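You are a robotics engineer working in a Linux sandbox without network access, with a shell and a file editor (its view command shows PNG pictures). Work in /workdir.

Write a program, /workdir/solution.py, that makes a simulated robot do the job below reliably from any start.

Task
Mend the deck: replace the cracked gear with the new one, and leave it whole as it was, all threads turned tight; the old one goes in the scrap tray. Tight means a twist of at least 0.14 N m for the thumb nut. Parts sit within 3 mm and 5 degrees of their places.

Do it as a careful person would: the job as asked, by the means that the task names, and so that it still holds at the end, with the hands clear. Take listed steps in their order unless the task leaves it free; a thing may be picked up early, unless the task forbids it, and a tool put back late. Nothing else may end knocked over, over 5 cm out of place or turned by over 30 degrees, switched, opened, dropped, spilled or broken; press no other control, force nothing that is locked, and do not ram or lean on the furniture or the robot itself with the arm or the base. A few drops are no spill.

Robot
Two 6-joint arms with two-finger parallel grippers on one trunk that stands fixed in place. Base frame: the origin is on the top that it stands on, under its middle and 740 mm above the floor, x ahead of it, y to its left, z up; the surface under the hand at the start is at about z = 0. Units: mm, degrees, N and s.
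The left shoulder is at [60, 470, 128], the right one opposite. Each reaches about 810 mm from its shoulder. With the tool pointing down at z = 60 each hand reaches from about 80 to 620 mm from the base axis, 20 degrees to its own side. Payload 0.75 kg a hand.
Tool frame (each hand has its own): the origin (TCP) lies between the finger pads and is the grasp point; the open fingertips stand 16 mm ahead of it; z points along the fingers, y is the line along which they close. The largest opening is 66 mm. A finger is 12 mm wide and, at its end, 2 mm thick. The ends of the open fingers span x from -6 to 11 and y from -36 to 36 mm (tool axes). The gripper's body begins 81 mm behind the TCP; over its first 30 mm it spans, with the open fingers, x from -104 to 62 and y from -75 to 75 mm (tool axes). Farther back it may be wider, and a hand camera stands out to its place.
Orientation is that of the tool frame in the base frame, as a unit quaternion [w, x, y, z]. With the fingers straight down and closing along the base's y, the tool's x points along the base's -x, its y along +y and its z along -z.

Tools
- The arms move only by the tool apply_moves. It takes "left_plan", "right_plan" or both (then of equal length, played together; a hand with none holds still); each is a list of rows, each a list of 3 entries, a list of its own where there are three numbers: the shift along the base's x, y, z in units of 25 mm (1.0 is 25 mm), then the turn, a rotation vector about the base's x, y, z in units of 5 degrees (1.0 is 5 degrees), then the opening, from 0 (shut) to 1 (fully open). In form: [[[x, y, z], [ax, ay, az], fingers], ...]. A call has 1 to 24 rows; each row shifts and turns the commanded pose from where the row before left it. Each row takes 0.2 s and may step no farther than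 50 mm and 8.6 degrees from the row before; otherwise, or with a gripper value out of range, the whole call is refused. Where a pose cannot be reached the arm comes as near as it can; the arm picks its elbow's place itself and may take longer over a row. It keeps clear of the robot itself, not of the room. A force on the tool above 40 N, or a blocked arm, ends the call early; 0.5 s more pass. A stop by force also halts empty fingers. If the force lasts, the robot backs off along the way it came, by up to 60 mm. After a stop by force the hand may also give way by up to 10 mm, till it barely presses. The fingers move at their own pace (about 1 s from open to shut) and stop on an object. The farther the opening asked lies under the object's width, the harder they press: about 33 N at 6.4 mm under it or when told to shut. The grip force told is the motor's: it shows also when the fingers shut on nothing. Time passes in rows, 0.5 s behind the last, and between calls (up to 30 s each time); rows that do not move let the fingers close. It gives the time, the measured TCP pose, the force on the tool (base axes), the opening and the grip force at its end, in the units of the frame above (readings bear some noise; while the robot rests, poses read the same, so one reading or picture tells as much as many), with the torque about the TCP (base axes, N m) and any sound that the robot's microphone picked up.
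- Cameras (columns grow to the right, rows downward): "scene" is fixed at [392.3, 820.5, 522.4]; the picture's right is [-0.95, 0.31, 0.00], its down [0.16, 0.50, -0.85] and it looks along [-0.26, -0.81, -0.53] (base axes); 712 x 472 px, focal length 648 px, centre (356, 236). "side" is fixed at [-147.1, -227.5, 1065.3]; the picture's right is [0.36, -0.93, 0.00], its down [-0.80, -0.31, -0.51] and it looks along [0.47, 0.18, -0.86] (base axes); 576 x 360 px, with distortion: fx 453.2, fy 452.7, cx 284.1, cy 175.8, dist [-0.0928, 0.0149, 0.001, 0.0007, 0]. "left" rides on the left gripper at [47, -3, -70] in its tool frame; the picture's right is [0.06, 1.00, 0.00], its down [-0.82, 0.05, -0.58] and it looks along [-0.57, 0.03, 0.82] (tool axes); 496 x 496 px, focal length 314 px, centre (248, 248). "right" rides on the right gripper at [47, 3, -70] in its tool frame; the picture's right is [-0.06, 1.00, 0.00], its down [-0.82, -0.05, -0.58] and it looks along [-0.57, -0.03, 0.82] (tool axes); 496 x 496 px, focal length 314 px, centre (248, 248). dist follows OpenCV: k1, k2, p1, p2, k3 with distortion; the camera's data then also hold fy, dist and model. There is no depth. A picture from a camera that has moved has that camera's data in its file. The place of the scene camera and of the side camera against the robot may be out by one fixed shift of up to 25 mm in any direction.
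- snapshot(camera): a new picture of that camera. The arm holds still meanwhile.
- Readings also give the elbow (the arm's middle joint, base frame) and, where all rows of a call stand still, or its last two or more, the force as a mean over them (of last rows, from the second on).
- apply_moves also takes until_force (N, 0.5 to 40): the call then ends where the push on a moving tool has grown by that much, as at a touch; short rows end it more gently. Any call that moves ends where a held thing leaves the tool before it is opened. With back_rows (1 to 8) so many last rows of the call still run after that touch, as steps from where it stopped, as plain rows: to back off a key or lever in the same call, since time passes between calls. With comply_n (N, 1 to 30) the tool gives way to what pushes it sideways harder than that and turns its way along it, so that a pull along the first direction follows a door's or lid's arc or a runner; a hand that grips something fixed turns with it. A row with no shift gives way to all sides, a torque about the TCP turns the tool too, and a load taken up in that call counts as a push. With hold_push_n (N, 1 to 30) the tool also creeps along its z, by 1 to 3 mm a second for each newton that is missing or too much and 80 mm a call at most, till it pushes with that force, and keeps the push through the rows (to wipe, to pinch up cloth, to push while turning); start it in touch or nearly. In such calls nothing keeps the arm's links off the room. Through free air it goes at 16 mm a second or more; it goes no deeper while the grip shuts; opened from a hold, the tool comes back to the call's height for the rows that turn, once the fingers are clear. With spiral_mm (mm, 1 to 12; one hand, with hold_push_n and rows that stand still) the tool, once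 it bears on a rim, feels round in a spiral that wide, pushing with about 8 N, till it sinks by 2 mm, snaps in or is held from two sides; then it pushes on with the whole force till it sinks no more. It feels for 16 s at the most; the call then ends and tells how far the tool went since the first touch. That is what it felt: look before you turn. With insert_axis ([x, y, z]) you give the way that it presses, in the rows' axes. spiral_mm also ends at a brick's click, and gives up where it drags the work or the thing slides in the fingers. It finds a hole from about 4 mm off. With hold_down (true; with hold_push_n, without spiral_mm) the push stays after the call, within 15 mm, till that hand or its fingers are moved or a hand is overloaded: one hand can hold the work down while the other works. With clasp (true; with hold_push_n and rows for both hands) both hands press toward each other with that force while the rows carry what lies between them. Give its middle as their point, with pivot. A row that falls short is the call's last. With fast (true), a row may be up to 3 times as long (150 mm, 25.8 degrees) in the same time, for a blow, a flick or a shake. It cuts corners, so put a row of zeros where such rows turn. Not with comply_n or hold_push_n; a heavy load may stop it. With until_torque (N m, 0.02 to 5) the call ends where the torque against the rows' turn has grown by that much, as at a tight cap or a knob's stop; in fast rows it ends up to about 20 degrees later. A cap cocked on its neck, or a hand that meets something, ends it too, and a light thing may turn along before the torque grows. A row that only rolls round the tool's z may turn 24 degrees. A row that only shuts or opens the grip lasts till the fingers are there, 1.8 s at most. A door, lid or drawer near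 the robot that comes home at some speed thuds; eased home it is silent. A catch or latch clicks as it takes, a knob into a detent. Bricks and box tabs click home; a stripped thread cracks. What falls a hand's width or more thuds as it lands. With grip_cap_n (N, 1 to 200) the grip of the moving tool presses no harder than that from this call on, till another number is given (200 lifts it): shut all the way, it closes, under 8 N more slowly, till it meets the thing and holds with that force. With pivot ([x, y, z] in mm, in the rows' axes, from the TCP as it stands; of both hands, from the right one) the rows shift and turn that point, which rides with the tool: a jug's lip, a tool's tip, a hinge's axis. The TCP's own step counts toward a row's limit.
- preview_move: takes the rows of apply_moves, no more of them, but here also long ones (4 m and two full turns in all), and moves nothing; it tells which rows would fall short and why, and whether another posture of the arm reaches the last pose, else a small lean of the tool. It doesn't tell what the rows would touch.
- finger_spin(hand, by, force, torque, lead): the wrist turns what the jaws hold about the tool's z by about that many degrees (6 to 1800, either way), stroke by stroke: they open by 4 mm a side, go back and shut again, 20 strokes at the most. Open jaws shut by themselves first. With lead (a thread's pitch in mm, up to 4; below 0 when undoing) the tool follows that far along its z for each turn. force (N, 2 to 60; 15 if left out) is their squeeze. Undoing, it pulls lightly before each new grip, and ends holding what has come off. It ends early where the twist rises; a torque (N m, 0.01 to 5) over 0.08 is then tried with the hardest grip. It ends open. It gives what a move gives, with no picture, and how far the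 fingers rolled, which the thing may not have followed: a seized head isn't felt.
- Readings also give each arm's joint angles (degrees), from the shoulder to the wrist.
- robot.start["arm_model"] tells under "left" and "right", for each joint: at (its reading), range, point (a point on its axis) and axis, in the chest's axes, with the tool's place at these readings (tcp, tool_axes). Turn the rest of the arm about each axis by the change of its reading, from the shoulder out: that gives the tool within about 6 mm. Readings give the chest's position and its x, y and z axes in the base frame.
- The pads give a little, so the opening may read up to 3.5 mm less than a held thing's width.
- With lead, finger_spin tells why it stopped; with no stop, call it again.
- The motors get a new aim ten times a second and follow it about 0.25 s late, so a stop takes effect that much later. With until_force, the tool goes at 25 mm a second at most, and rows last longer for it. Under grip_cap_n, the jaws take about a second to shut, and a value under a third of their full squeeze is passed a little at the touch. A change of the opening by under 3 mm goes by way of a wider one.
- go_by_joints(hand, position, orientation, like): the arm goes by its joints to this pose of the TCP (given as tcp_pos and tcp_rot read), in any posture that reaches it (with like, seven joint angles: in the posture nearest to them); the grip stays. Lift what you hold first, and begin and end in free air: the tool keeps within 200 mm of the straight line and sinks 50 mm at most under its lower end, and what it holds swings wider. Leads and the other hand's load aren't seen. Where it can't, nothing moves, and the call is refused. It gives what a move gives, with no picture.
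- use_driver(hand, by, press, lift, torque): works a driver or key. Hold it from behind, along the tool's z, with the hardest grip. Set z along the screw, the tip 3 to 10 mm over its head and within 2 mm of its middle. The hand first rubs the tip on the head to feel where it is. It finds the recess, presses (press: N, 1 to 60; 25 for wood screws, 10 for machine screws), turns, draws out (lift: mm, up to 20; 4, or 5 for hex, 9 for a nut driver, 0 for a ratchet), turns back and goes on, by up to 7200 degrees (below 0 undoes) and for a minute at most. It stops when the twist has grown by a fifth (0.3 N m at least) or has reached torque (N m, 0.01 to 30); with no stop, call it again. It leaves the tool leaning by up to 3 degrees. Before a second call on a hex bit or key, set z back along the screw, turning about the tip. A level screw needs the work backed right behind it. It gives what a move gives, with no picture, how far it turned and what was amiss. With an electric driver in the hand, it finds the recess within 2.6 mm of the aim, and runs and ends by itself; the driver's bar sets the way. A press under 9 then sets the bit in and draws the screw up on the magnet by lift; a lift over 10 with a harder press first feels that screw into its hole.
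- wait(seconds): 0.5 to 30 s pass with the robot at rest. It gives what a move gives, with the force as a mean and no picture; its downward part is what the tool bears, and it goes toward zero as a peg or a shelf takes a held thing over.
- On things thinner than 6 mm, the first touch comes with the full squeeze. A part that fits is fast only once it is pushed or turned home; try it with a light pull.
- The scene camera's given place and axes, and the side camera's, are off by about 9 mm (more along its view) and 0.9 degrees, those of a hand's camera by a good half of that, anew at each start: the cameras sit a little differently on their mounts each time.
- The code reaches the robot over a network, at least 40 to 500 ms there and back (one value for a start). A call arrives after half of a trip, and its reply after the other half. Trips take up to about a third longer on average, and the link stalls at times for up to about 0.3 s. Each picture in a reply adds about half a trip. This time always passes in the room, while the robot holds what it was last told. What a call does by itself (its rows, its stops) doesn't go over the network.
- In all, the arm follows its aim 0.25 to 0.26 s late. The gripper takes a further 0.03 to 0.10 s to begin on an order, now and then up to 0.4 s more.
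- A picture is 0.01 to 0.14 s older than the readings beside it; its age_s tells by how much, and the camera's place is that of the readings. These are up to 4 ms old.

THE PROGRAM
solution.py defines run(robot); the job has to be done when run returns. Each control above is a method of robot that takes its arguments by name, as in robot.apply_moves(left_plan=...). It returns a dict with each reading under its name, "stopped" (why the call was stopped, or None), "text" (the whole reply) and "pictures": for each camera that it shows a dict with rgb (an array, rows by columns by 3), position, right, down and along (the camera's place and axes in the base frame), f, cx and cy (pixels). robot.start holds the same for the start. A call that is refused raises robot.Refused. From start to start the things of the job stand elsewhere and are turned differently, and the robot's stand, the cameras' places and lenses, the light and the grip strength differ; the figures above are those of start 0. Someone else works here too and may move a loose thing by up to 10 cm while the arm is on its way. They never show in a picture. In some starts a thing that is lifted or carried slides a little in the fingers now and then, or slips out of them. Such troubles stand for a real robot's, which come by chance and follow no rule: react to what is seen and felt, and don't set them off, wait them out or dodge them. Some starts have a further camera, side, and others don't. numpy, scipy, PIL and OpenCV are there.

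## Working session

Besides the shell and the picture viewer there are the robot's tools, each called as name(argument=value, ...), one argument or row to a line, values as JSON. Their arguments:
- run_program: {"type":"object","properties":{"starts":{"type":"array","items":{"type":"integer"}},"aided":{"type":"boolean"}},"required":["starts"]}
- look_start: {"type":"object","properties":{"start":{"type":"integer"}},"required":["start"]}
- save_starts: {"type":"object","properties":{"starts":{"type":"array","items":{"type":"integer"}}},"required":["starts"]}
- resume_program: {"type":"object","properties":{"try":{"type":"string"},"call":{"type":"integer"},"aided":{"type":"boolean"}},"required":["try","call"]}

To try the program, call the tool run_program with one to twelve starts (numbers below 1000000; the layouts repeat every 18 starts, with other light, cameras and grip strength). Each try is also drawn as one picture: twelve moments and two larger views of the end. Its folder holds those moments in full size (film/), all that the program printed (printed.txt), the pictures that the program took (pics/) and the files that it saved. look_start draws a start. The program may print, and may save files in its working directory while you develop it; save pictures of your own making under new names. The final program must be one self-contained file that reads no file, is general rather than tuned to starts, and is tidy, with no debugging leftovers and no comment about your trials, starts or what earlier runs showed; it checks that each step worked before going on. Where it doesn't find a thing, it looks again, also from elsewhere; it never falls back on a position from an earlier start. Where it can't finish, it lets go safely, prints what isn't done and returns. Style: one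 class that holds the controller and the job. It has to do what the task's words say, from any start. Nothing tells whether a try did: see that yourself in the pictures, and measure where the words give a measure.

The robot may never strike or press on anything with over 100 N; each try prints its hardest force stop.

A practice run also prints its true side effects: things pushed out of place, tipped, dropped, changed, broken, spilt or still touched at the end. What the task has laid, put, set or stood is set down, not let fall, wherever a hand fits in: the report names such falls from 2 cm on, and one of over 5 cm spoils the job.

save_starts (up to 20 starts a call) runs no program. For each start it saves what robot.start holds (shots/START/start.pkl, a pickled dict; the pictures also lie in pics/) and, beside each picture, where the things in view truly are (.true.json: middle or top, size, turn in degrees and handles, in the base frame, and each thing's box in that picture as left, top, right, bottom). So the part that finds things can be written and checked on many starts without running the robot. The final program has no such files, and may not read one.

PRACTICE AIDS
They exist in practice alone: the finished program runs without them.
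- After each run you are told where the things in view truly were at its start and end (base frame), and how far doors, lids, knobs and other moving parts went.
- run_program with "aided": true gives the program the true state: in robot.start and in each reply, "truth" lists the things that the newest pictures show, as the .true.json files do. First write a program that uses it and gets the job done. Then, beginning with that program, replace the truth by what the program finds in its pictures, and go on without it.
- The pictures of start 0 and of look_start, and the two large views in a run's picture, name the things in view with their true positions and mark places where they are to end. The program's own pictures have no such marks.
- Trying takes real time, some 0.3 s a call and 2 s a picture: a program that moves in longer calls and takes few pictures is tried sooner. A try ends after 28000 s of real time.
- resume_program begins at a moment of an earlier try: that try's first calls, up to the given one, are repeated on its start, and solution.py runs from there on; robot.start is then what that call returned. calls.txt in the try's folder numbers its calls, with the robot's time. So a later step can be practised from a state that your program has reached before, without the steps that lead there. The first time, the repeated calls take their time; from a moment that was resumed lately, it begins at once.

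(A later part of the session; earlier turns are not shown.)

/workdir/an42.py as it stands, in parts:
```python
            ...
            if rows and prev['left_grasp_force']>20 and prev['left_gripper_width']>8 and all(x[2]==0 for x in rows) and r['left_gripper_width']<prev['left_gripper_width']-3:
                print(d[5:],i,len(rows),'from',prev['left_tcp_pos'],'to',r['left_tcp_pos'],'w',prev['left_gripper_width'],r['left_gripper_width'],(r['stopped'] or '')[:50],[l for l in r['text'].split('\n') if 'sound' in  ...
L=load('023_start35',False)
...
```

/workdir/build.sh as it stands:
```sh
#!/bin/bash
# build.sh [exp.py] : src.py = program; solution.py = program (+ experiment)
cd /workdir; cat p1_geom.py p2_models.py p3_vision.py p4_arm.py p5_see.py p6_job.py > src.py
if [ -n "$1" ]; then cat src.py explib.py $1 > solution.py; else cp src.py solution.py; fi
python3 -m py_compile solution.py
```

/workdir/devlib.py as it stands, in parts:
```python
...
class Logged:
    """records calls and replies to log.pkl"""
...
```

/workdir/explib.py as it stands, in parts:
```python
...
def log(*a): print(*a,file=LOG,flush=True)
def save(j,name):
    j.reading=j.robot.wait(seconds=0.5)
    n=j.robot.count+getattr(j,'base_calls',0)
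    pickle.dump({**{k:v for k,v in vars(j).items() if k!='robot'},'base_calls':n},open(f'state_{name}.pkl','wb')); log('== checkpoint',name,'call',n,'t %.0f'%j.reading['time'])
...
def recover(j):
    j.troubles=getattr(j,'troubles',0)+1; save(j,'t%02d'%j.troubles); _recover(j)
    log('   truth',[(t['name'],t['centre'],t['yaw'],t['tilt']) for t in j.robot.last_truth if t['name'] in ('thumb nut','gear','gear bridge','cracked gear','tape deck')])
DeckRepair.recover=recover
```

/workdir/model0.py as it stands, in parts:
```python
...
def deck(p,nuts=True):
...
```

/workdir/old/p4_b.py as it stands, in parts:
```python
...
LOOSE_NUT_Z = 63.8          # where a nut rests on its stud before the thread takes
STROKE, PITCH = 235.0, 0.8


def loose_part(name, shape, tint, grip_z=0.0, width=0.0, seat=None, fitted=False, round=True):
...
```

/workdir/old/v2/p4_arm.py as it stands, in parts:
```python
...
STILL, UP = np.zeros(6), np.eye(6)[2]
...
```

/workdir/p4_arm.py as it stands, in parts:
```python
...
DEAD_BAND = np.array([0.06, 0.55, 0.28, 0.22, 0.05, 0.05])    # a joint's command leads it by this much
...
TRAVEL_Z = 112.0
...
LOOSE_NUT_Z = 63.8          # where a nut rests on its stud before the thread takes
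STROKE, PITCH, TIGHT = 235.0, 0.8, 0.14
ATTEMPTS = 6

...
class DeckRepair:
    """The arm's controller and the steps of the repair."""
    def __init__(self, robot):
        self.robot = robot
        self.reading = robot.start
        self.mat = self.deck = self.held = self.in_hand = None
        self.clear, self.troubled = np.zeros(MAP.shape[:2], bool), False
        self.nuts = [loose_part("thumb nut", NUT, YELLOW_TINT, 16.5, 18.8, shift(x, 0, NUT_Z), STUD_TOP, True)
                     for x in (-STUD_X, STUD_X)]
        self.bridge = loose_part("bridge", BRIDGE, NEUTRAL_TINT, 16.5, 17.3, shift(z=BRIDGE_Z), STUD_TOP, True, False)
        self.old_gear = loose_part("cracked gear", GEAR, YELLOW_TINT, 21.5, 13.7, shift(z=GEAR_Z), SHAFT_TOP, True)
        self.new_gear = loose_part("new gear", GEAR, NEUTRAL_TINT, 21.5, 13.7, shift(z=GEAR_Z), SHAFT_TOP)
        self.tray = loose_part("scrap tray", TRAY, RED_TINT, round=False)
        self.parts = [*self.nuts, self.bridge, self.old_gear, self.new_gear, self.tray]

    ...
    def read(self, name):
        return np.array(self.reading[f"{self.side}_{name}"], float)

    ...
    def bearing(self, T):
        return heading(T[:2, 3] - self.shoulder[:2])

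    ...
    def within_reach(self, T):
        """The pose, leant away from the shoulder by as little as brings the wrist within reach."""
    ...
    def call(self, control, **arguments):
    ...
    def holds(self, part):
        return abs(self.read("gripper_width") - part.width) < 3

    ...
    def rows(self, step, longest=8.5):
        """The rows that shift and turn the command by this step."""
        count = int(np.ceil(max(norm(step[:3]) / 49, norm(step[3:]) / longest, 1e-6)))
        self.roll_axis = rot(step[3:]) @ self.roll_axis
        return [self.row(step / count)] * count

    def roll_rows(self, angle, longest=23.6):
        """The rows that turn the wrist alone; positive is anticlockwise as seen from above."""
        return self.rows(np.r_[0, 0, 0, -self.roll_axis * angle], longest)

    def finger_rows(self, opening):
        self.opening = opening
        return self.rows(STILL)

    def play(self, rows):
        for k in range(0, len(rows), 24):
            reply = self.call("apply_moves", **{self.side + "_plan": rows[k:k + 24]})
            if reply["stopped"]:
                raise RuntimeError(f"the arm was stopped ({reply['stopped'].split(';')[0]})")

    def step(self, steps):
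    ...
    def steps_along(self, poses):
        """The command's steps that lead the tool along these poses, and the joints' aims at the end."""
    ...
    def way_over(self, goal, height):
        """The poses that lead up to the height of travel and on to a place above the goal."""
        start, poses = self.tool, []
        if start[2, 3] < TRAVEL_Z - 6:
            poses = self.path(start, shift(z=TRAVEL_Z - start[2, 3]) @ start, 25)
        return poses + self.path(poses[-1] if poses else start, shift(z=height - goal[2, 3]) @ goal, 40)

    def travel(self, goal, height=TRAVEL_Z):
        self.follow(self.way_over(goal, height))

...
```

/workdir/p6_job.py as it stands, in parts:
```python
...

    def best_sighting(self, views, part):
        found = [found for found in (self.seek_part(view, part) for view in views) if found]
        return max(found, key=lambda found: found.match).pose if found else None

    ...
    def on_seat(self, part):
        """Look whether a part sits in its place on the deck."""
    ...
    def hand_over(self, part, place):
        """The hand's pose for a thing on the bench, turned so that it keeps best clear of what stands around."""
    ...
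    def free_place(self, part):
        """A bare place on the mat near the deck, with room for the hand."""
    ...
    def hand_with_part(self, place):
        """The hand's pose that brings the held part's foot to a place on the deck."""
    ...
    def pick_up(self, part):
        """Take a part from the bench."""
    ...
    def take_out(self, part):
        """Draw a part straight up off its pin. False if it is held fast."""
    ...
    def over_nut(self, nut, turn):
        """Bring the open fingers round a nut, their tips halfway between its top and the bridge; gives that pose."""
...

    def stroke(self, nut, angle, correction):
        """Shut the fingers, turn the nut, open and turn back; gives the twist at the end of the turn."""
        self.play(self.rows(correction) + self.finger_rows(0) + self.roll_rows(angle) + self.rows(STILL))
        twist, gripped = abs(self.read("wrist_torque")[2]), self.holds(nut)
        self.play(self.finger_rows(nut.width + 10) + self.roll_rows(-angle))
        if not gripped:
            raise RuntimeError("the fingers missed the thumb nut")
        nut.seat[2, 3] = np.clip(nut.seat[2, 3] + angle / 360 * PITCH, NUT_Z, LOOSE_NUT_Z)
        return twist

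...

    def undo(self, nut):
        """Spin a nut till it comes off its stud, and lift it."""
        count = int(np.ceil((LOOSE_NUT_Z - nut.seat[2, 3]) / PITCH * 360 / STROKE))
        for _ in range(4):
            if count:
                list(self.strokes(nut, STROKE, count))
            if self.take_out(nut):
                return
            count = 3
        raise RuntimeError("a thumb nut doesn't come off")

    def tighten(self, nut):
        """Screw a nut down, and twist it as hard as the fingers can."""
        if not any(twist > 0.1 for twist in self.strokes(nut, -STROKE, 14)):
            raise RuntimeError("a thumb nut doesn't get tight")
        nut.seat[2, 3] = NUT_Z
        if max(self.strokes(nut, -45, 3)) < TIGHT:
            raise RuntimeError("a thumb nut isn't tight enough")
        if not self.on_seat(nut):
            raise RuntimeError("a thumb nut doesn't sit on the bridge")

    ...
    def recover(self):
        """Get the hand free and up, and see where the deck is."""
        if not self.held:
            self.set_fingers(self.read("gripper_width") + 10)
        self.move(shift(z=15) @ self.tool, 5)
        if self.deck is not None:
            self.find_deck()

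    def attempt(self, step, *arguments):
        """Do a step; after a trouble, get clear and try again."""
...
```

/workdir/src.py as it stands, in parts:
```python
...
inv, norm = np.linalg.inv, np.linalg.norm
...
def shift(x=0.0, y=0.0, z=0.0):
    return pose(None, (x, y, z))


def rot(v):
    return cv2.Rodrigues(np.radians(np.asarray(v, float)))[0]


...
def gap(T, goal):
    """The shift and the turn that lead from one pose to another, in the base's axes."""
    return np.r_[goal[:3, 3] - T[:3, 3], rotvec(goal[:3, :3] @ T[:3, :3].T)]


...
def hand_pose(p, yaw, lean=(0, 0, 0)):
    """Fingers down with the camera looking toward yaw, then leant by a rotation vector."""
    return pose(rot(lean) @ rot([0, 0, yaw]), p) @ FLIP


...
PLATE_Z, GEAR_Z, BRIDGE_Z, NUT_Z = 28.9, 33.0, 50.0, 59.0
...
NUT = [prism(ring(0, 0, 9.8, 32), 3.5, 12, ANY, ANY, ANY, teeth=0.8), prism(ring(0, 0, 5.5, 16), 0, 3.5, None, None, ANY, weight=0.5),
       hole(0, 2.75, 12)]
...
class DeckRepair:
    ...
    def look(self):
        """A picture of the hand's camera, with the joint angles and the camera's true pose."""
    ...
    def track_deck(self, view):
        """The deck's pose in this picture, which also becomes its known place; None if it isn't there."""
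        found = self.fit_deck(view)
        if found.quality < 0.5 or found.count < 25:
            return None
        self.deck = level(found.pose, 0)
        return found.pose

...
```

View /tmp/m.png

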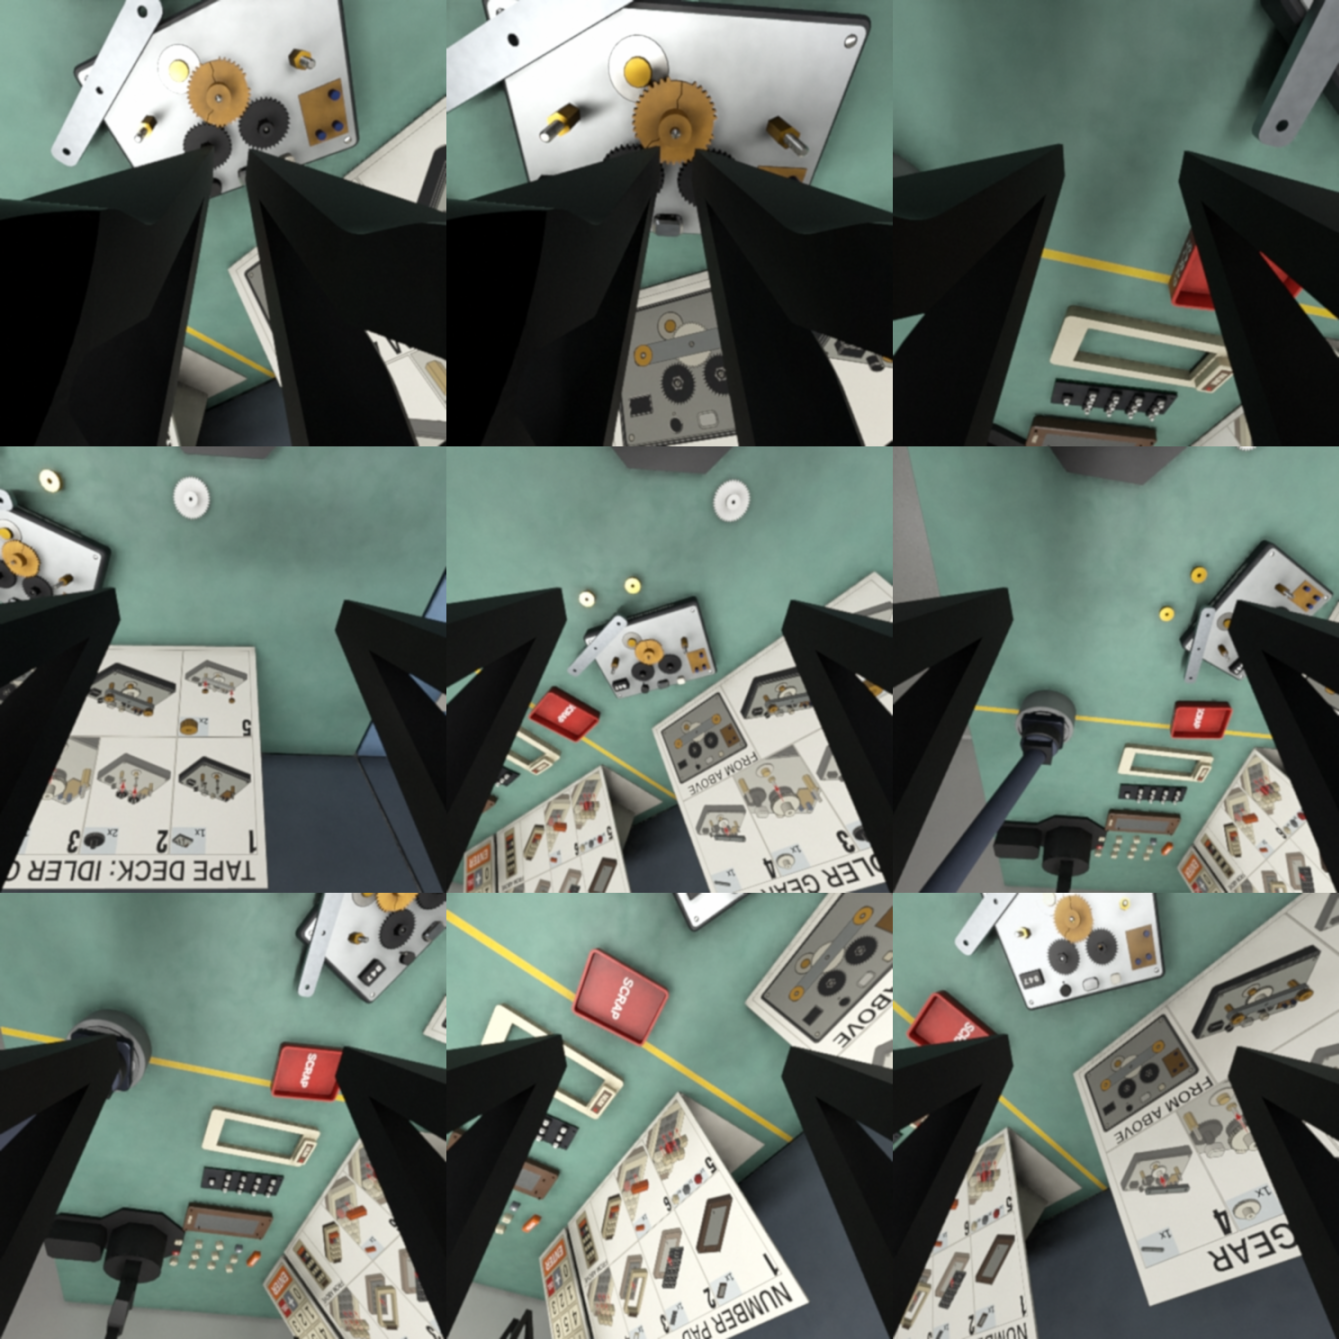

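```bash
cd /workdir && python3 - <<'EOF'
import re
p=open('p4_arm.py').read()
p=p.replace('''    def play(self, rows):
        for k in range(0, len(rows), 24):
            reply = self.call("apply_moves", **{self.side + "_plan": rows[k:k + 24]})
            if reply["stopped"]:
                raise RuntimeError(f"the arm was stopped ({reply['stopped'].split(';')[0]})")
''','''    def play(self, rows, **limits):
        """Play rows. True if they ended at a limit of torque; any other stop is a trouble."""
        for k in range(0, len(rows), 24):
            stopped = self.call("apply_moves", **{self.side + "_plan": rows[k:k + 24]}, **limits)["stopped"]
            if stopped and limits and "torque" in stopped:
                return True
            if stopped:
                raise RuntimeError(f"the arm was stopped ({stopped.split(';')[0]})")
        return False
''')
open('p4_arm.py','w').write(p)
p=open('p6_job.py').read()
a=p.index('    def stroke(self'); b=p.index('    def undo(self')
p=p[:a]+'''    def stroke(self, nut, angle, correction, **limits):
        """Shut the fingers, turn the nut, open and turn back. True if the twist reached its limit."""
        start = self.q[5]
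        reached = self.play(self.rows(correction) + self.finger_rows(0) + self.roll_rows(angle) + self.rows(STILL), **limits)
        turned, gripped = self.q[5] - start if reached else angle, self.holds(nut)
        self.play(self.finger_rows(nut.width + 10) + self.roll_rows(-turned))
        if not gripped:
            raise RuntimeError("the fingers missed the thumb nut")
        nut.seat[2, 3] = np.clip(nut.seat[2, 3] + turned / 360 * PITCH, NUT_Z, LOOSE_NUT_Z)
        return reached

    def strokes(self, nut, angle, count, **limits):
        """Turn a nut stroke by stroke, anticlockwise for a positive angle; yields for each whether it reached the limit."""
        goal = self.over_nut(nut, -np.sign(angle) * STROKE / 2)
        for k in range(count):
            miss = gap(self.tool, goal)
            if k % 4 == 3 or norm(miss[:2]) > 2.5 or abs(miss[2]) > 3:
                goal = self.over_nut(nut, -np.sign(angle) * STROKE / 2)
            yield self.stroke(nut, angle, np.r_[0.7 * gap(self.tool, goal)[:3], 0, 0, 0], **limits)

'''+p[b:]
a=p.index('    def tighten(self'); b=p.index('        if not self.on_seat(nut):')
p=p[:a]+'''    def tighten(self, nut):
        """Screw a nut down till it is snug, twist it as hard as the fingers can, and try that it is tight."""
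        if not any(self.strokes(nut, -STROKE, 14, until_torque=SNUG)):
            raise RuntimeError("a thumb nut doesn't run down its stud")
        nut.seat[2, 3] = NUT_Z
        list(self.strokes(nut, -40, 2, until_torque=2 * TIGHT))
        if not any(self.strokes(nut, -30, 3, until_torque=1.15 * TIGHT)):
            raise RuntimeError("a thumb nut isn't tight enough")
'''+p[b:]
open('p6_job.py','w').write(p)
p=open('p4_arm.py').read()
p=p.replace("STROKE, PITCH, TIGHT = 235.0, 0.8, 0.14\n","STROKE, PITCH = 235.0, 0.8\nSNUG, TIGHT = 0.09, 0.14\n")
open('p4_arm.py','w').write(p)

p=open('p6_job.py').read()
p=p.replace('''    def best_sighting(self''','''    def look_at(self, point, yaw, height, slant=15):
        """A picture from this height that shows a point clear of the fingers, seen at a slant from the tool's axis."""
        goal = hand_pose([*point[:2], height], yaw)
        for _ in range(6):
            tool = self.within_reach(goal)
            eye, ray = (tool @ self.mount)[:3, 3], tool[:3, :3] @ rot([0, -slant, 0])[:, 2]
            goal[:2, 3] += 0.6 * (point - eye - ray * (point[2] - eye[2]) / ray[2])[:2]
        self.travel(goal, height)
        return self.look()

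    def best_sighting(self''')
open('p6_job.py','w').write(p)
EOF
cat > exp15.py <<'EOF'
import random
def sample_drop(j,part,goal,lo,hi,tag):
    poses=j.way_over(goal,TRAVEL_Z); steps,aims=j.steps_along(poses); steps=steps+[STILL]*3
    k=random.randint(int(lo*len(poses)),int(hi*len(poses))); start=j.tool[:3,3]; j.held=None; rows=[]
    for i,s in enumerate(steps):
        if i==k: j.opening=part.width+5
        rows+=j.rows(s)
    j.play(rows); j.slack=np.clip(aims-j.q,-DEAD_BAND,DEAD_BAND)
    mid=poses[min(k+1,len(poses)-1)][:3,3]*[1,1,0]+[random.uniform(-40,40),random.uniform(-40,40),15]
    j.opening=66; b=j.bearing(shift(*mid)); ids=[]; seen=[]
    name={'bridge':'gear bridge','new gear':'gear'}.get(part.name,part.name)
    for turn in (-135,-45,45,135):
        v=j.look_at(mid,b+turn,200,18); ids.append(j.robot.count); j.track_deck(v)
        seen+=[t for t in j.robot.last_truth if t['name']==name]
    seen=[t for t in seen if not (name=='thumb nut' and (any(norm(np.subtract(t['centre'],o))<8 for o in j.gone) or (j.nuts[1].fitted and norm(np.subtract(t['centre'],(j.deck@j.nuts[1].seat)[:3,3]))<14)))]
    t=seen[0] if seen else None; close=[]
    if t:
        c=np.array(t['centre']); j.gone.append(c); b=j.bearing(shift(*c))
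        for turn in (110,0,-110):
            v=j.look_at(c,b+turn,TRAVEL_Z,15); close.append(j.robot.count)
    log('SAMPLE',tag,k,len(poses),t,ids,close)
    j.sample=dict(part=j.parts.index(part) if False else [p is part for p in j.parts].index(True),mid=mid,high=ids,close=close,truth=t)
    save(j,'d'+tag)
def run(robot):
    j=DeckRepair(Logged(robot)); j.gone=[]
    random.seed(int(robot.start['left_tcp_pos'][0]*10+robot.start['left_tcp_pos'][2]*1000))
    j.attempt(j.prepare); j.attempt(j.make_room)
    for tag,part in zip('12345',[*j.nuts,j.bridge,j.old_gear,j.new_gear]):
        try:
            if part is j.new_gear:
                j.pick_up(part); j.travel(j.hand_with_part(j.deck@shift(random.uniform(-120,120),random.uniform(-90,120))))
                sample_drop(j,part,j.hand_with_part(j.deck@shift(z=60)),0.1,0.9,tag)
            else:
                j.undo(part) if part.shape is NUT else j.take_out(part)
                if j.held: sample_drop(j,part,j.hand_over(part,j.free_place(part)),0.0,0.6,tag)
        except RuntimeError as e:
            log('FAILED',tag,e); j.held=None; j.recover()
EOF
./build.sh exp15.py; for s in 27 28 29 31 32 34; do echo -n "$s: "; sed -n '/checkpoint s08/,$p' runs/023_start$s/trace.txt | grep on_seat | sed 's/.*True//; s/thumb nut//g' | tr -d "'()" | paste -sd' ' | cut -c1-330; done
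```

```text
27:  [, [149.0, 49.0, 70.0], 147.0, 0, , [105.0, 123.0, 6.0], 13.0, 0]  [, [148.0, 50.0, 65.0], 94.0, 0, , [105.0, 123.0, 6.0], 13.0, 0]  [, [148.0, 50.0, 65.0], 94.0, 0, , [229.0, -15.0, 70.0], 145.0, 0]  [, [147.0, 52.0, 65.0], 95.0, 0, , [229.0, -12.0, 65.0], 115.0, 0]
28:  [, [181.0, 292.0, 70.0], 122.0, 0, , [152.0, 140.0, 6.0], 19.0, 0]  [, [177.0, 290.0, 65.0], 81.0, 0, , [152.0, 140.0, 6.0], 19.0, 0]  [, [177.0, 291.0, 65.0], 81.0, 0, , [224.0, 198.0, 70.0], 120.0, 0]  [, [175.0, 286.0, 65.0], 77.0, 0, , [215.0, 190.0, 65.0], 76.0, 0]
29:  [, [218.0, 188.0, 70.0], 133.0, 0, , [140.0, 123.0, 6.0], 18.0, 0]  [, [218.0, 192.0, 65.0], 99.0, 0, , [140.0, 123.0, 6.0], 18.0, 0]  [, [217.0, 193.0, 65.0], 99.0, 0, , [283.0, 112.0, 70.0], 133.0, 0]  [, [213.0, 199.0, 65.0], 97.0, 0, , [275.0, 115.0, 65.0], 83.0, 0]
31:  [, [133.0, 323.0, 70.0], 89.0, 0, , [253.0, 223.0, 6.0], 25.0, 0]  [, [111.0, 325.0, 65.0], 52.0, 0, , [253.0, 223.0, 6.0], 25.0, 0]  [, [111.0, 326.0, 65.0], 51.0, 0, , [118.0, 222.0, 70.0], 96.0, 0]  [, [109.0, 321.0, 65.0], 49.0, 0, , [112.0, 217.0, 65.0], 53.0, 0]
32:  [, [221.0, 130.0, 70.0], 98.0, 0, , [127.0, 146.0, 6.0], 10.0, 0]  [, [220.0, 129.0, 65.0], 59.0, 0, , [127.0, 146.0, 6.0], 10.0, 0]  [, [220.0, 130.0, 65.0], 59.0, 0, , [236.0, 27.0, 70.0], 97.0, 0]  [, [220.0, 129.0, 65.0], 59.0, 0, , [236.0, 26.0, 65.0], 65.0, 0]
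34:  [, [207.0, 113.0, 70.0], 80.0, 0, , [219.0, 190.0, 6.0], 34.0, 0]  [, [204.0, 119.0, 65.0], 45.0, 0, , [219.0, 190.0, 6.0], 34.0, 0]  [, [204.0, 120.0, 65.0], 45.0, 0, , [192.0, 16.0, 70.0], 104.0, 0]  [, [202.0, 120.0, 65.0], 42.0, 0, , [185.0, 17.0, 65.0], 43.0, 0]
```

run_program(
  starts=[18,19,20,21,22,23,25,26,28,29,32,34],
  aided=true,
)

```text
start 18: the program ran to its end; ended at 397 s after 214 calls; force stops 1, the hardest at 47 N; side effects: none; picture: runs/025_start18/film.png
truly, at the start (base frame, mm): tape deck middle [109.0, 300.0, 34.0], turned -86.0 degrees; reel hub middle [124.0, 322.0, 41.0], turned -86.0 degrees; reel hub middle [126.0, 280.0, 41.0], turned -86.0 degrees; gear middle [361.0, 340.0, 8.0], turned 158.0 degrees; gear bridge middle [95.0, 299.0, 55.0], turned -86.0 degrees; thumb nut middle [91.0, 351.0, 65.0], turned -86.0 degrees; thumb nut middle [99.0, 247.0, 65.0], turned -86.0 degrees; cracked gear middle [95.0, 299.0, 41.0], turned -86.0 degrees; scrap tray top [144.0, 92.0, 4.0], turned 124.0 degrees; leaflet middle [515.0, -255.0, 133.0], turned -90.0 degrees; keypad case middle [246.0, -360.0, 13.0], turned -90.0 degrees; leaflet middle [509.0, 228.0, 133.0], turned -90.0 degrees; switch board middle [246.0, -235.0, 6.0], turned -87.0 degrees; scrap tray middle [144.0, 92.0, 10.0], turned 124.0 degrees
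truly, at the end (base frame, mm): tape deck middle [122.0, 262.0, 34.0], turned -86.0 degrees; reel hub middle [136.0, 285.0, 41.0], turned -86.0 degrees; reel hub middle [139.0, 242.0, 41.0], turned -86.0 degrees; gear middle [69.0, 360.0, 11.0], turned 57.0 degrees; gear bridge middle [108.0, 262.0, 55.0], turned -87.0 degrees; thumb nut middle [76.0, 296.0, 36.0], turned 72.0 degrees; thumb nut middle [69.0, 190.0, 36.0], turned -114.0 degrees; cracked gear middle [108.0, 262.0, 41.0], turned -87.0 degrees; scrap tray top [144.0, 92.0, 4.0], turned 124.0 degrees; leaflet middle [515.0, -255.0, 133.0], turned -90.0 degrees; scrap tray middle [144.0, 92.0, 10.0], turned 124.0 degrees; keypad case middle [246.0, -360.0, 13.0], turned -90.0 degrees; switch board middle [246.0, -235.0, 6.0], turned -87.0 degrees

start 19: the program crashed; ended at 288 s after 160 calls; force stops 0; side effects: none; picture: runs/025_start19/film.png
truly, at the start (base frame, mm): tape deck middle [214.0, 112.0, 34.0], turned -95.0 degrees; reel hub middle [232.0, 132.0, 41.0], turned -95.0 degrees; reel hub middle [228.0, 90.0, 41.0], turned -95.0 degrees; gear middle [357.0, 209.0, 8.0], turned 46.0 degrees; gear bridge middle [200.0, 114.0, 55.0], turned -95.0 degrees; thumb nut middle [205.0, 165.0, 65.0], turned -95.0 degrees; thumb nut middle [195.0, 62.0, 65.0], turned -95.0 degrees; cracked gear middle [200.0, 114.0, 41.0], turned -95.0 degrees; scrap tray top [300.0, -100.0, 4.0], turned 159.0 degrees; scrap tray middle [300.0, -100.0, 10.0], turned 159.0 degrees; leaflet middle [571.0, 50.0, 133.0], turned -88.0 degrees; top frame middle [296.0, -315.0, 13.0], turned -92.0 degrees
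truly, at the end (base frame, mm): tape deck middle [213.0, 116.0, 34.0], turned -96.0 degrees; reel hub middle [231.0, 135.0, 41.0], turned -96.0 degrees; reel hub middle [226.0, 93.0, 41.0], turned -96.0 degrees; gear middle [357.0, 209.0, 8.0], turned 46.0 degrees; gear bridge middle [199.0, 117.0, 55.0], turned -96.0 degrees; thumb nut middle [184.0, 179.0, 36.0], turned -126.0 degrees; thumb nut middle [-69.0, -766.0, 10.0], turned 80.0 degrees; cracked gear middle [199.0, 117.0, 41.0], turned -96.0 degrees; scrap tray top [300.0, -100.0, 4.0], turned 159.0 degrees; switch board middle [296.0, -435.0, 6.0], turned -87.0 degrees; keypad case middle [296.0, -560.0, 13.0], turned -90.0 degrees; top frame middle [296.0, -315.0, 13.0], turned -92.0 degrees; leaflet middle [565.0, -455.0, 133.0], turned -90.0 degrees; scrap tray middle [300.0, -100.0, 10.0], turned 159.0 degrees
Traceback (most recent call last):
  File "solution.py", line 1405, in run
    j.undo(part) if part.shape is NUT else j.take_out(part)
                                           ~~~~~~~~~~^^^^^^
  File "solution.py", line 1338, in g
    try: r=f(j,*a,**k)
           ~^^^^^^^^^^
  File "solution.py", line 1063, in take_out
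    self.grip(part, self.reach_onto_deck(part) @ part.seat)
                    ~~~~~~~~~~~~~~~~~~~~^^^^^^
  File "solution.py", line 1055, in reach_onto_deck
    self.move(shift(z=max(8, 62 - part.seat[2, 3])) @ self.hand_on_deck(part, self.see_deck()))
                                                                              ~~~~~~~~~~~~~^^
  File "solution.py", line 917, in see_deck
    raise RuntimeError("the deck was lost from sight")
RuntimeError: the deck was lost from sight

During handling of the above exception, another exception occurred:

Traceback (most recent call last):
  File "solution.py", line 1408, in run
    log('FAILED',tag,e); j.held=None; j.recover()
                                      ~~~~~~~~~^^
  File "solution.py", line 1369, in recover
    j.troubles=getattr(j,'troubles',0)+1; save(j,'t%02d'%j.troubles); _recover(j)
                                                                      ~~~~~~~~^^^
  File "solution.py", line 1267, in recover
    self.find_deck()
    ~~~~~~~~~~~~~~^^
  File "solution.py", line 1338, in g
    try: r=f(j,*a,**k)
           ~^^^^^^^^^^
  File "solution.py", line 928, in find_deck
    raise RuntimeError("the deck wasn't found")
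RuntimeError: the deck wasn't found

start 20: the program ran to its end; ended at 435 s after 220 calls; force stops 0; side effects: td worn was dropped, not set down; picture: runs/025_start20/film.png
truly, at the start (base frame, mm): tape deck middle [73.0, 222.0, 34.0], turned -38.0 degrees; reel hub middle [66.0, 248.0, 41.0], turned -38.0 degrees; reel hub middle [100.0, 222.0, 41.0], turned -38.0 degrees; gear middle [223.0, 315.0, 8.0], turned -5.0 degrees; gear bridge middle [65.0, 211.0, 55.0], turned -38.0 degrees; thumb nut middle [23.0, 243.0, 65.0], turned -38.0 degrees; thumb nut middle [106.0, 180.0, 65.0], turned -38.0 degrees; cracked gear middle [65.0, 211.0, 41.0], turned -38.0 degrees; scrap tray top [251.0, 150.0, 4.0], turned 164.0 degrees; leaflet middle [440.0, 278.0, 133.0], turned -89.0 degrees; leaflet middle [465.0, -255.0, 133.0], turned -90.0 degrees; keypad case middle [196.0, -360.0, 13.0], turned -90.0 degrees; scrap tray middle [251.0, 150.0, 10.0], turned 164.0 degrees; switch board middle [196.0, -235.0, 6.0], turned -87.0 degrees; top frame middle [196.0, -115.0, 13.0], turned -92.0 degrees
truly, at the end (base frame, mm): tape deck middle [74.0, 224.0, 34.0], turned -38.0 degrees; reel hub middle [67.0, 249.0, 41.0], turned -38.0 degrees; reel hub middle [100.0, 224.0, 41.0], turned -38.0 degrees; gear middle [76.0, 198.0, 42.0], turned 171.0 degrees; gear bridge middle [142.0, 331.0, 5.0], turned -39.0 degrees; thumb nut middle [42.0, 186.0, 36.0], turned 160.0 degrees; thumb nut middle [120.0, 157.0, 36.0], turned -23.0 degrees; cracked gear middle [68.0, 129.0, 11.0], turned -107.0 degrees; scrap tray top [251.0, 150.0, 4.0], turned 164.0 degrees; scrap tray middle [251.0, 150.0, 10.0], turned 164.0 degrees; leaflet middle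 [465.0, -255.0, 133.0], turned -90.0 degrees; keypad case middle [196.0, -360.0, 13.0], turned -90.0 degrees; top frame middle [196.0, -115.0, 13.0], turned -92.0 degrees; switch board middle [196.0, -235.0, 6.0], turned -87.0 degrees; leaflet middle [440.0, 278.0, 133.0], turned -89.0 degrees

start 21: the program ran to its end; ended at 436 s after 213 calls; force stops 1, the hardest at 50 N; side effects: none; picture: runs/025_start21/film.png
truly, at the start (base frame, mm): tape deck middle [198.0, 75.0, 34.0], turned -108.0 degrees; reel hub middle [220.0, 90.0, 41.0], turned -108.0 degrees; reel hub middle [206.0, 50.0, 41.0], turned -108.0 degrees; gear middle [403.0, 110.0, 8.0], turned 114.0 degrees; gear bridge middle [185.0, 80.0, 55.0], turned -108.0 degrees; thumb nut middle [201.0, 129.0, 65.0], turned -108.0 degrees; thumb nut middle [168.0, 30.0, 65.0], turned -108.0 degrees; cracked gear middle [185.0, 80.0, 41.0], turned -108.0 degrees; scrap tray top [392.0, -32.0, 4.0], turned 3.0 degrees; scrap tray middle [392.0, -32.0, 10.0], turned 3.0 degrees; leaflet middle [602.0, 61.0, 133.0], turned -98.0 degrees; top frame middle [346.0, -265.0, 13.0], turned -92.0 degrees; switch board middle [346.0, -385.0, 6.0], turned -87.0 degrees
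truly, at the end (base frame, mm): tape deck middle [198.0, 75.0, 34.0], turned -108.0 degrees; reel hub middle [220.0, 90.0, 41.0], turned -107.0 degrees; reel hub middle [206.0, 49.0, 41.0], turned -108.0 degrees; gear middle [227.0, 124.0, 45.0], turned -173.0 degrees; gear bridge middle [185.0, 80.0, 55.0], turned -109.0 degrees; thumb nut middle [155.0, 104.0, 36.0], turned -123.0 degrees; thumb nut middle [119.0, 588.0, 10.0], turned 87.0 degrees; cracked gear middle [185.0, 79.0, 41.0], turned -108.0 degrees; scrap tray top [392.0, -32.0, 4.0], turned 3.0 degrees; scrap tray middle [392.0, -32.0, 10.0], turned 3.0 degrees; keypad case middle [346.0, -510.0, 13.0], turned -90.0 degrees; switch board middle [346.0, -385.0, 6.0], turned -87.0 degrees; top frame middle [346.0, -265.0, 13.0], turned -92.0 degrees; leaflet middle [602.0, 61.0, 133.0], turned -98.0 degrees; leaflet middle [615.0, -405.0, 133.0], turned -90.0 degrees

start 22: the program ran to its end; ended at 482 s after 247 calls; force stops 0; side effects: none; picture: runs/025_start22/film.png
truly, at the start (base frame, mm): tape deck middle [262.0, 115.0, 34.0], turned -84.0 degrees; reel hub middle [276.0, 138.0, 41.0], turned -84.0 degrees; reel hub middle [281.0, 96.0, 41.0], turned -84.0 degrees; gear middle [380.0, -28.0, 8.0], turned -33.0 degrees; gear bridge middle [249.0, 113.0, 55.0], turned -84.0 degrees; thumb nut middle [243.0, 165.0, 65.0], turned -84.0 degrees; thumb nut middle [254.0, 62.0, 65.0], turned -84.0 degrees; cracked gear middle [249.0, 113.0, 41.0], turned -84.0 degrees; scrap tray top [251.0, -90.0, 4.0], turned -57.0 degrees; scrap tray middle [251.0, -90.0, 10.0], turned -57.0 degrees; leaflet middle [544.0, 139.0, 133.0], turned -91.0 degrees; top frame middle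 [296.0, -315.0, 13.0], turned -92.0 degrees; switch board middle [296.0, -435.0, 6.0], turned -87.0 degrees
truly, at the end (base frame, mm): tape deck middle [261.0, 118.0, 34.0], turned -84.0 degrees; reel hub middle [275.0, 141.0, 41.0], turned -84.0 degrees; reel hub middle [279.0, 99.0, 41.0], turned -84.0 degrees; gear middle [163.0, 183.0, 11.0], turned -108.0 degrees; gear bridge middle [170.0, 108.0, 5.0], turned -71.0 degrees; thumb nut middle [219.0, 156.0, 36.0], turned 72.0 degrees; thumb nut middle [236.0, 71.0, 36.0], turned 38.0 degrees; cracked gear middle [247.0, 116.0, 41.0], turned -83.0 degrees; scrap tray top [251.0, -90.0, 4.0], turned -57.0 degrees; switch board middle [296.0, -435.0, 6.0], turned -87.0 degrees; scrap tray middle [251.0, -90.0, 10.0], turned -57.0 degrees; keypad case middle [296.0, -560.0, 13.0], turned -90.0 degrees; top frame middle [296.0, -315.0, 13.0], turned -92.0 degrees; leaflet middle [565.0, -455.0, 133.0], turned -90.0 degrees; leaflet middle [544.0, 139.0, 133.0], turned -91.0 degrees

start 23: the program ran to its end; ended at 442 s after 221 calls; force stops 0; side effects: none; picture: runs/025_start23/film.png
truly, at the start (base frame, mm): tape deck middle [185.0, 102.0, 34.0], turned -35.0 degrees; reel hub middle [177.0, 128.0, 41.0], turned -35.0 degrees; reel hub middle [212.0, 103.0, 41.0], turned -35.0 degrees; gear middle [369.0, 155.0, 8.0], turned -29.0 degrees; gear bridge middle [177.0, 91.0, 55.0], turned -35.0 degrees; thumb nut middle [135.0, 121.0, 65.0], turned -35.0 degrees; thumb nut middle [220.0, 61.0, 65.0], turned -35.0 degrees; cracked gear middle [177.0, 91.0, 41.0], turned -35.0 degrees; scrap tray top [396.0, -6.0, 4.0], turned -131.0 degrees; scrap tray middle [396.0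, -6.0, 10.0], turned -131.0 degrees; top frame middle [346.0, -265.0, 13.0], turned -92.0 degrees; leaflet middle [600.0, 127.0, 133.0], turned -91.0 degrees; switch board middle [346.0, -385.0, 6.0], turned -87.0 degrees
truly, at the end (base frame, mm): tape deck middle [185.0, 105.0, 34.0], turned -35.0 degrees; reel hub middle [177.0, 130.0, 41.0], turned -33.0 degrees; reel hub middle [212.0, 106.0, 41.0], turned -35.0 degrees; gear middle [139.0, -44.0, 8.0], turned 78.0 degrees; gear bridge middle [214.0, 138.0, 46.0], turned -41.0 degrees; thumb nut middle [158.0, 138.0, 41.0], turned -154.0 degrees; thumb nut middle [245.0, 732.0, 6.0], turned 39.0 degrees; cracked gear middle [210.0, 144.0, 59.0], turned -92.0 degrees; scrap tray top [396.0, -6.0, 4.0], turned -131.0 degrees; scrap tray middle [396.0, -6.0, 10.0], turned -131.0 degrees; keypad case middle [346.0, -510.0, 13.0], turned -90.0 degrees; switch board middle [346.0, -385.0, 6.0], turned -87.0 degrees; top frame middle [346.0, -265.0, 13.0], turned -92.0 degrees; leaflet middle [615.0, -405.0, 133.0], turned -90.0 degrees

start 25: the program ran to its end; ended at 446 s after 235 calls; force stops 0; side effects: td nut1 on the floor; picture: runs/025_start25/film.png
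truly, at the start (base frame, mm): tape deck middle [234.0, 82.0, 34.0], turned -63.0 degrees; reel hub middle [239.0, 108.0, 41.0], turned -63.0 degrees; reel hub middle [258.0, 70.0, 41.0], turned -63.0 degrees; gear middle [400.0, 104.0, 8.0], turned 10.0 degrees; gear bridge middle [222.0, 76.0, 55.0], turned -63.0 degrees; thumb nut middle [198.0, 122.0, 65.0], turned -63.0 degrees; thumb nut middle [246.0, 29.0, 65.0], turned -63.0 degrees; cracked gear middle [222.0, 76.0, 41.0], turned -63.0 degrees; scrap tray top [277.0, 253.0, 4.0], turned 79.0 degrees; top frame middle [296.0, -215.0, 13.0], turned -92.0 degrees; scrap tray middle [277.0, 253.0, 10.0], turned 79.0 degrees; leaflet middle [565.0, 140.0, 133.0], turned -90.0 degrees; switch board middle [296.0, -335.0, 6.0], turned -87.0 degrees; leaflet middle [565.0, -355.0, 133.0], turned -90.0 degrees
truly, at the end (base frame, mm): tape deck middle [234.0, 85.0, 34.0], turned -64.0 degrees; reel hub middle [238.0, 111.0, 41.0], turned -63.0 degrees; reel hub middle [258.0, 73.0, 41.0], turned -64.0 degrees; gear middle [220.0, 13.0, 38.0], turned 127.0 degrees; gear bridge middle [168.0, 121.0, 35.0], turned -65.0 degrees; thumb nut middle [204.0, 140.0, 40.0], turned -173.0 degrees; thumb nut middle [-1993.0, -824.0, -730.0], turned -122.0 degrees; cracked gear middle [240.0, 54.0, 40.0], turned 136.0 degrees; scrap tray top [277.0, 253.0, 4.0], turned 79.0 degrees; top frame middle [296.0, -215.0, 13.0], turned -92.0 degrees; scrap tray middle [277.0, 253.0, 10.0], turned 79.0 degrees; keypad case middle [296.0, -460.0, 13.0], turned -90.0 degrees; switch board middle [296.0, -335.0, 6.0], turned -87.0 degrees; leaflet middle [565.0, 140.0, 133.0], turned -90.0 degrees; leaflet middle [565.0, -355.0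, 133.0], turned -90.0 degrees

start 26: the program ran to its end; ended at 527 s after 226 calls; force stops 0; side effects: none; picture: runs/025_start26/film.png
truly, at the start (base frame, mm): tape deck middle [291.0, 120.0, 34.0], turned -139.0 degrees; reel hub middle [318.0, 122.0, 41.0], turned -139.0 degrees; reel hub middle [286.0, 94.0, 41.0], turned -139.0 degrees; gear middle [444.0, 166.0, 8.0], turned 31.0 degrees; gear bridge middle [282.0, 131.0, 55.0], turned -139.0 degrees; thumb nut middle [321.0, 165.0, 65.0], turned -139.0 degrees; thumb nut middle [243.0, 96.0, 65.0], turned -139.0 degrees; cracked gear middle [282.0, 131.0, 41.0], turned -139.0 degrees; scrap tray top [335.0, -122.0, 4.0], turned -107.0 degrees; scrap tray middle [335.0, -122.0, 10.0], turned -107.0 degrees; top frame middle [346.0, -265.0, 13.0], turned -92.0 degrees; leaflet middle [603.0, 68.0, 133.0], turned -88.0 degrees; switch board middle [346.0, -385.0, 6.0], turned -87.0 degrees; ball top middle [294.0, 760.0, 23.0], turned 90.0 degrees
truly, at the end (base frame, mm): tape deck middle [291.0, 120.0, 34.0], turned -139.0 degrees; reel hub middle [318.0, 122.0, 41.0], turned -139.0 degrees; reel hub middle [286.0, 95.0, 41.0], turned -138.0 degrees; gear middle [267.0, 80.0, 39.0], turned 15.0 degrees; gear bridge middle [240.0, 184.0, 27.0], turned -108.0 degrees; thumb nut middle [287.0, 178.0, 36.0], turned 46.0 degrees; thumb nut middle [223.0, 133.0, 36.0], turned 76.0 degrees; cracked gear middle [273.0, 166.0, 39.0], turned 158.0 degrees; scrap tray top [335.0, -122.0, 4.0], turned -107.0 degrees; scrap tray middle [335.0, -122.0, 10.0], turned -107.0 degrees; keypad case middle [346.0, -510.0, 13.0], turned -90.0 degrees; switch board middle [346.0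, -385.0, 6.0], turned -87.0 degrees; leaflet middle [603.0, 68.0, 133.0], turned -88.0 degrees; top frame middle [346.0, -265.0, 13.0], turned -92.0 degrees; leaflet middle [615.0, -405.0, 133.0], turned -90.0 degrees

start 28: the program ran to its end; ended at 470 s after 211 calls; force stops 1, the hardest at 48 N; side effects: none; picture: runs/025_start28/film.png
truly, at the start (base frame, mm): tape deck middle [220.0, 249.0, 34.0], turned -63.0 degrees; reel hub middle [225.0, 275.0, 41.0], turned -63.0 degrees; reel hub middle [244.0, 237.0, 41.0], turned -63.0 degrees; gear middle [356.0, 221.0, 8.0], turned -13.0 degrees; gear bridge middle [208.0, 243.0, 55.0], turned -63.0 degrees; thumb nut middle [184.0, 289.0, 65.0], turned -63.0 degrees; thumb nut middle [231.0, 196.0, 65.0], turned -63.0 degrees; cracked gear middle [208.0, 243.0, 41.0], turned -63.0 degrees; scrap tray top [350.0, 24.0, 4.0], turned 128.0 degrees; keypad case middle [296.0, -410.0, 13.0], turned -90.0 degrees; leaflet middle [565.0, -305.0, 133.0], turned -90.0 degrees; switch board middle [296.0, -285.0, 6.0], turned -87.0 degrees; leaflet middle [552.0, 200.0, 133.0], turned -96.0 degrees; top frame middle [296.0, -165.0, 13.0], turned -92.0 degrees; scrap tray middle [350.0, 24.0, 10.0], turned 128.0 degrees
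truly, at the end (base frame, mm): tape deck middle [219.0, 250.0, 34.0], turned -63.0 degrees; reel hub middle [224.0, 276.0, 41.0], turned -63.0 degrees; reel hub middle [243.0, 238.0, 41.0], turned -63.0 degrees; gear middle [100.0, 221.0, 8.0], turned 64.0 degrees; gear bridge middle [206.0, 245.0, 55.0], turned -63.0 degrees; thumb nut middle [183.0, 290.0, 70.0], turned 124.0 degrees; thumb nut middle [176.0, 199.0, 36.0], turned 72.0 degrees; cracked gear middle [206.0, 244.0, 41.0], turned -63.0 degrees; scrap tray top [350.0, 24.0, 4.0], turned 128.0 degrees; keypad case middle [296.0, -410.0, 13.0], turned -90.0 degrees; leaflet middle [565.0, -305.0, 133.0], turned -90.0 degrees; switch board middle [296.0, -285.0, 6.0], turned -87.0 degrees; scrap tray middle [350.0, 24.0, 10.0], turned 128.0 degrees; top frame middle [296.0, -165.0, 13.0], turned -92.0 degrees

start 29: the program ran to its end; ended at 458 s after 220 calls; force stops 1, the hardest at 46 N; side effects: none; picture: runs/025_start29/film.png
truly, at the start (base frame, mm): tape deck middle [265.0, 154.0, 34.0], turned -49.0 degrees; reel hub middle [263.0, 180.0, 41.0], turned -49.0 degrees; reel hub middle [291.0, 148.0, 41.0], turned -49.0 degrees; gear middle [225.0, -2.0, 8.0], turned 52.0 degrees; gear bridge middle [255.0, 145.0, 55.0], turned -49.0 degrees; thumb nut middle [221.0, 184.0, 65.0], turned -49.0 degrees; thumb nut middle [289.0, 105.0, 65.0], turned -49.0 degrees; cracked gear middle [255.0, 145.0, 41.0], turned -49.0 degrees; scrap tray top [353.0, -130.0, 4.0], turned -135.0 degrees; scrap tray middle [353.0, -130.0, 10.0], turned -135.0 degrees; leaflet middle [548.0, -12.0, 133.0], turned -90.0 degrees; top frame middle [296.0, -315.0, 13.0], turned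 -92.0 degrees; switch board middle [296.0, -435.0, 6.0], turned -87.0 degrees
truly, at the end (base frame, mm): tape deck middle [262.0, 158.0, 34.0], turned -50.0 degrees; reel hub middle [260.0, 185.0, 41.0], turned -48.0 degrees; reel hub middle [287.0, 152.0, 41.0], turned -50.0 degrees; gear middle [244.0, 220.0, 40.0], turned -178.0 degrees; gear bridge middle [251.0, 150.0, 55.0], turned -50.0 degrees; thumb nut middle [189.0, 156.0, 36.0], turned 136.0 degrees; thumb nut middle [320.0, 151.0, 40.0], turned 41.0 degrees; cracked gear middle [251.0, 149.0, 41.0], turned -50.0 degrees; scrap tray top [353.0, -130.0, 4.0], turned -135.0 degrees; switch board middle [296.0, -435.0, 6.0], turned -87.0 degrees; keypad case middle [296.0, -560.0, 13.0], turned -90.0 degrees; top frame middle [296.0, -315.0, 13.0], turned -92.0 degrees; leaflet middle [565.0, -455.0, 133.0], turned -90.0 degrees; scrap tray middle [353.0, -130.0, 10.0], turned -135.0 degrees; leaflet middle [548.0, -12.0, 133.0], turned -90.0 degrees

start 32: the program ran to its end; ended at 466 s after 215 calls; force stops 1, the hardest at 49 N; side effects: none; picture: runs/025_start32/film.png
truly, at the start (base frame, mm): tape deck middle [245.0, 78.0, 34.0], turned -80.0 degrees; reel hub middle [257.0, 102.0, 41.0], turned -80.0 degrees; reel hub middle [264.0, 60.0, 41.0], turned -80.0 degrees; gear middle [431.0, 103.0, 8.0], turned 154.0 degrees; gear bridge middle [231.0, 76.0, 55.0], turned -80.0 degrees; thumb nut middle [222.0, 127.0, 65.0], turned -80.0 degrees; thumb nut middle [240.0, 25.0, 65.0], turned -80.0 degrees; cracked gear middle [231.0, 76.0, 41.0], turned -80.0 degrees; scrap tray top [401.0, -87.0, 4.0], turned 170.0 degrees; scrap tray middle [401.0, -87.0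, 10.0], turned 170.0 degrees; leaflet middle [613.0, 32.0, 133.0], turned -84.0 degrees; top frame middle [346.0, -365.0, 13.0], turned -92.0 degrees
truly, at the end (base frame, mm): tape deck middle [244.0, 81.0, 34.0], turned -81.0 degrees; reel hub middle [256.0, 104.0, 41.0], turned -81.0 degrees; reel hub middle [263.0, 62.0, 41.0], turned -81.0 degrees; gear middle [272.0, 91.0, 53.0], turned -109.0 degrees; gear bridge middle [230.0, 79.0, 55.0], turned -81.0 degrees; thumb nut middle [186.0, 87.0, 36.0], turned -108.0 degrees; thumb nut middle [195.0, -37.0, 6.0], turned 18.0 degrees; cracked gear middle [230.0, 78.0, 41.0], turned -81.0 degrees; scrap tray top [401.0, -87.0, 4.0], turned 170.0 degrees; scrap tray middle [401.0, -87.0, 10.0], turned 170.0 degrees; switch board middle [346.0, -485.0, 6.0], turned -87.0 degrees; top frame middle [346.0, -365.0, 13.0], turned -92.0 degrees; leaflet middle [613.0, 32.0, 133.0], turned -84.0 degrees; keypad case middle [346.0, -610.0, 13.0], turned -90.0 degrees; leaflet middle [615.0, -505.0, 133.0], turned -90.0 degrees

start 34: the program ran to its end; ended at 467 s after 221 calls; force stops 1, the hardest at 49 N; side effects: none; picture: runs/025_start34/film.png
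truly, at the start (base frame, mm): tape deck middle [215.0, 57.0, 34.0], turned -97.0 degrees; reel hub middle [234.0, 76.0, 41.0], turned -97.0 degrees; reel hub middle [229.0, 34.0, 41.0], turned -97.0 degrees; gear middle [475.0, 52.0, 8.0], turned -112.0 degrees; gear bridge middle [201.0, 59.0, 55.0], turned -97.0 degrees; thumb nut middle [208.0, 111.0, 65.0], turned -97.0 degrees; thumb nut middle [195.0, 7.0, 65.0], turned -97.0 degrees; cracked gear middle [201.0, 59.0, 41.0], turned -97.0 degrees; scrap tray top [402.0, -35.0, 4.0], turned -95.0 degrees; scrap tray middle [402.0, -35.0, 10.0], turned -95.0 degrees; top frame middle [346.0, -265.0, 13.0], turned -92.0 degrees; leaflet middle [619.0, 125.0, 133.0], turned -89.0 degrees; switch board middle [346.0, -385.0, 6.0], turned -87.0 degrees; leaflet middle [615.0, -405.0, 133.0], turned -90.0 degrees; keypad case middle [346.0, -510.0, 13.0], turned -90.0 degrees
truly, at the end (base frame, mm): tape deck middle [214.0, 60.0, 34.0], turned -97.0 degrees; reel hub middle [233.0, 79.0, 41.0], turned -97.0 degrees; reel hub middle [227.0, 37.0, 41.0], turned -97.0 degrees; gear middle [162.0, 34.0, 43.0], turned 62.0 degrees; gear bridge middle [201.0, 63.0, 55.0], turned -97.0 degrees; thumb nut middle [181.0, 113.0, 36.0], turned 60.0 degrees; thumb nut middle [194.0, 11.0, 70.0], turned 89.0 degrees; cracked gear middle [200.0, 62.0, 41.0], turned -97.0 degrees; scrap tray top [402.0, -35.0, 4.0], turned -95.0 degrees; scrap tray middle [402.0, -35.0, 10.0], turned -95.0 degrees; keypad case middle [346.0, -510.0, 13.0], turned -90.0 degrees; switch board middle [346.0, -385.0, 6.0], turned -87.0 degrees; top frame middle [346.0, -265.0, 13.0], turned -92.0 degrees; leaflet middle [615.0, -405.0, 133.0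], turned -90.0 degrees
```

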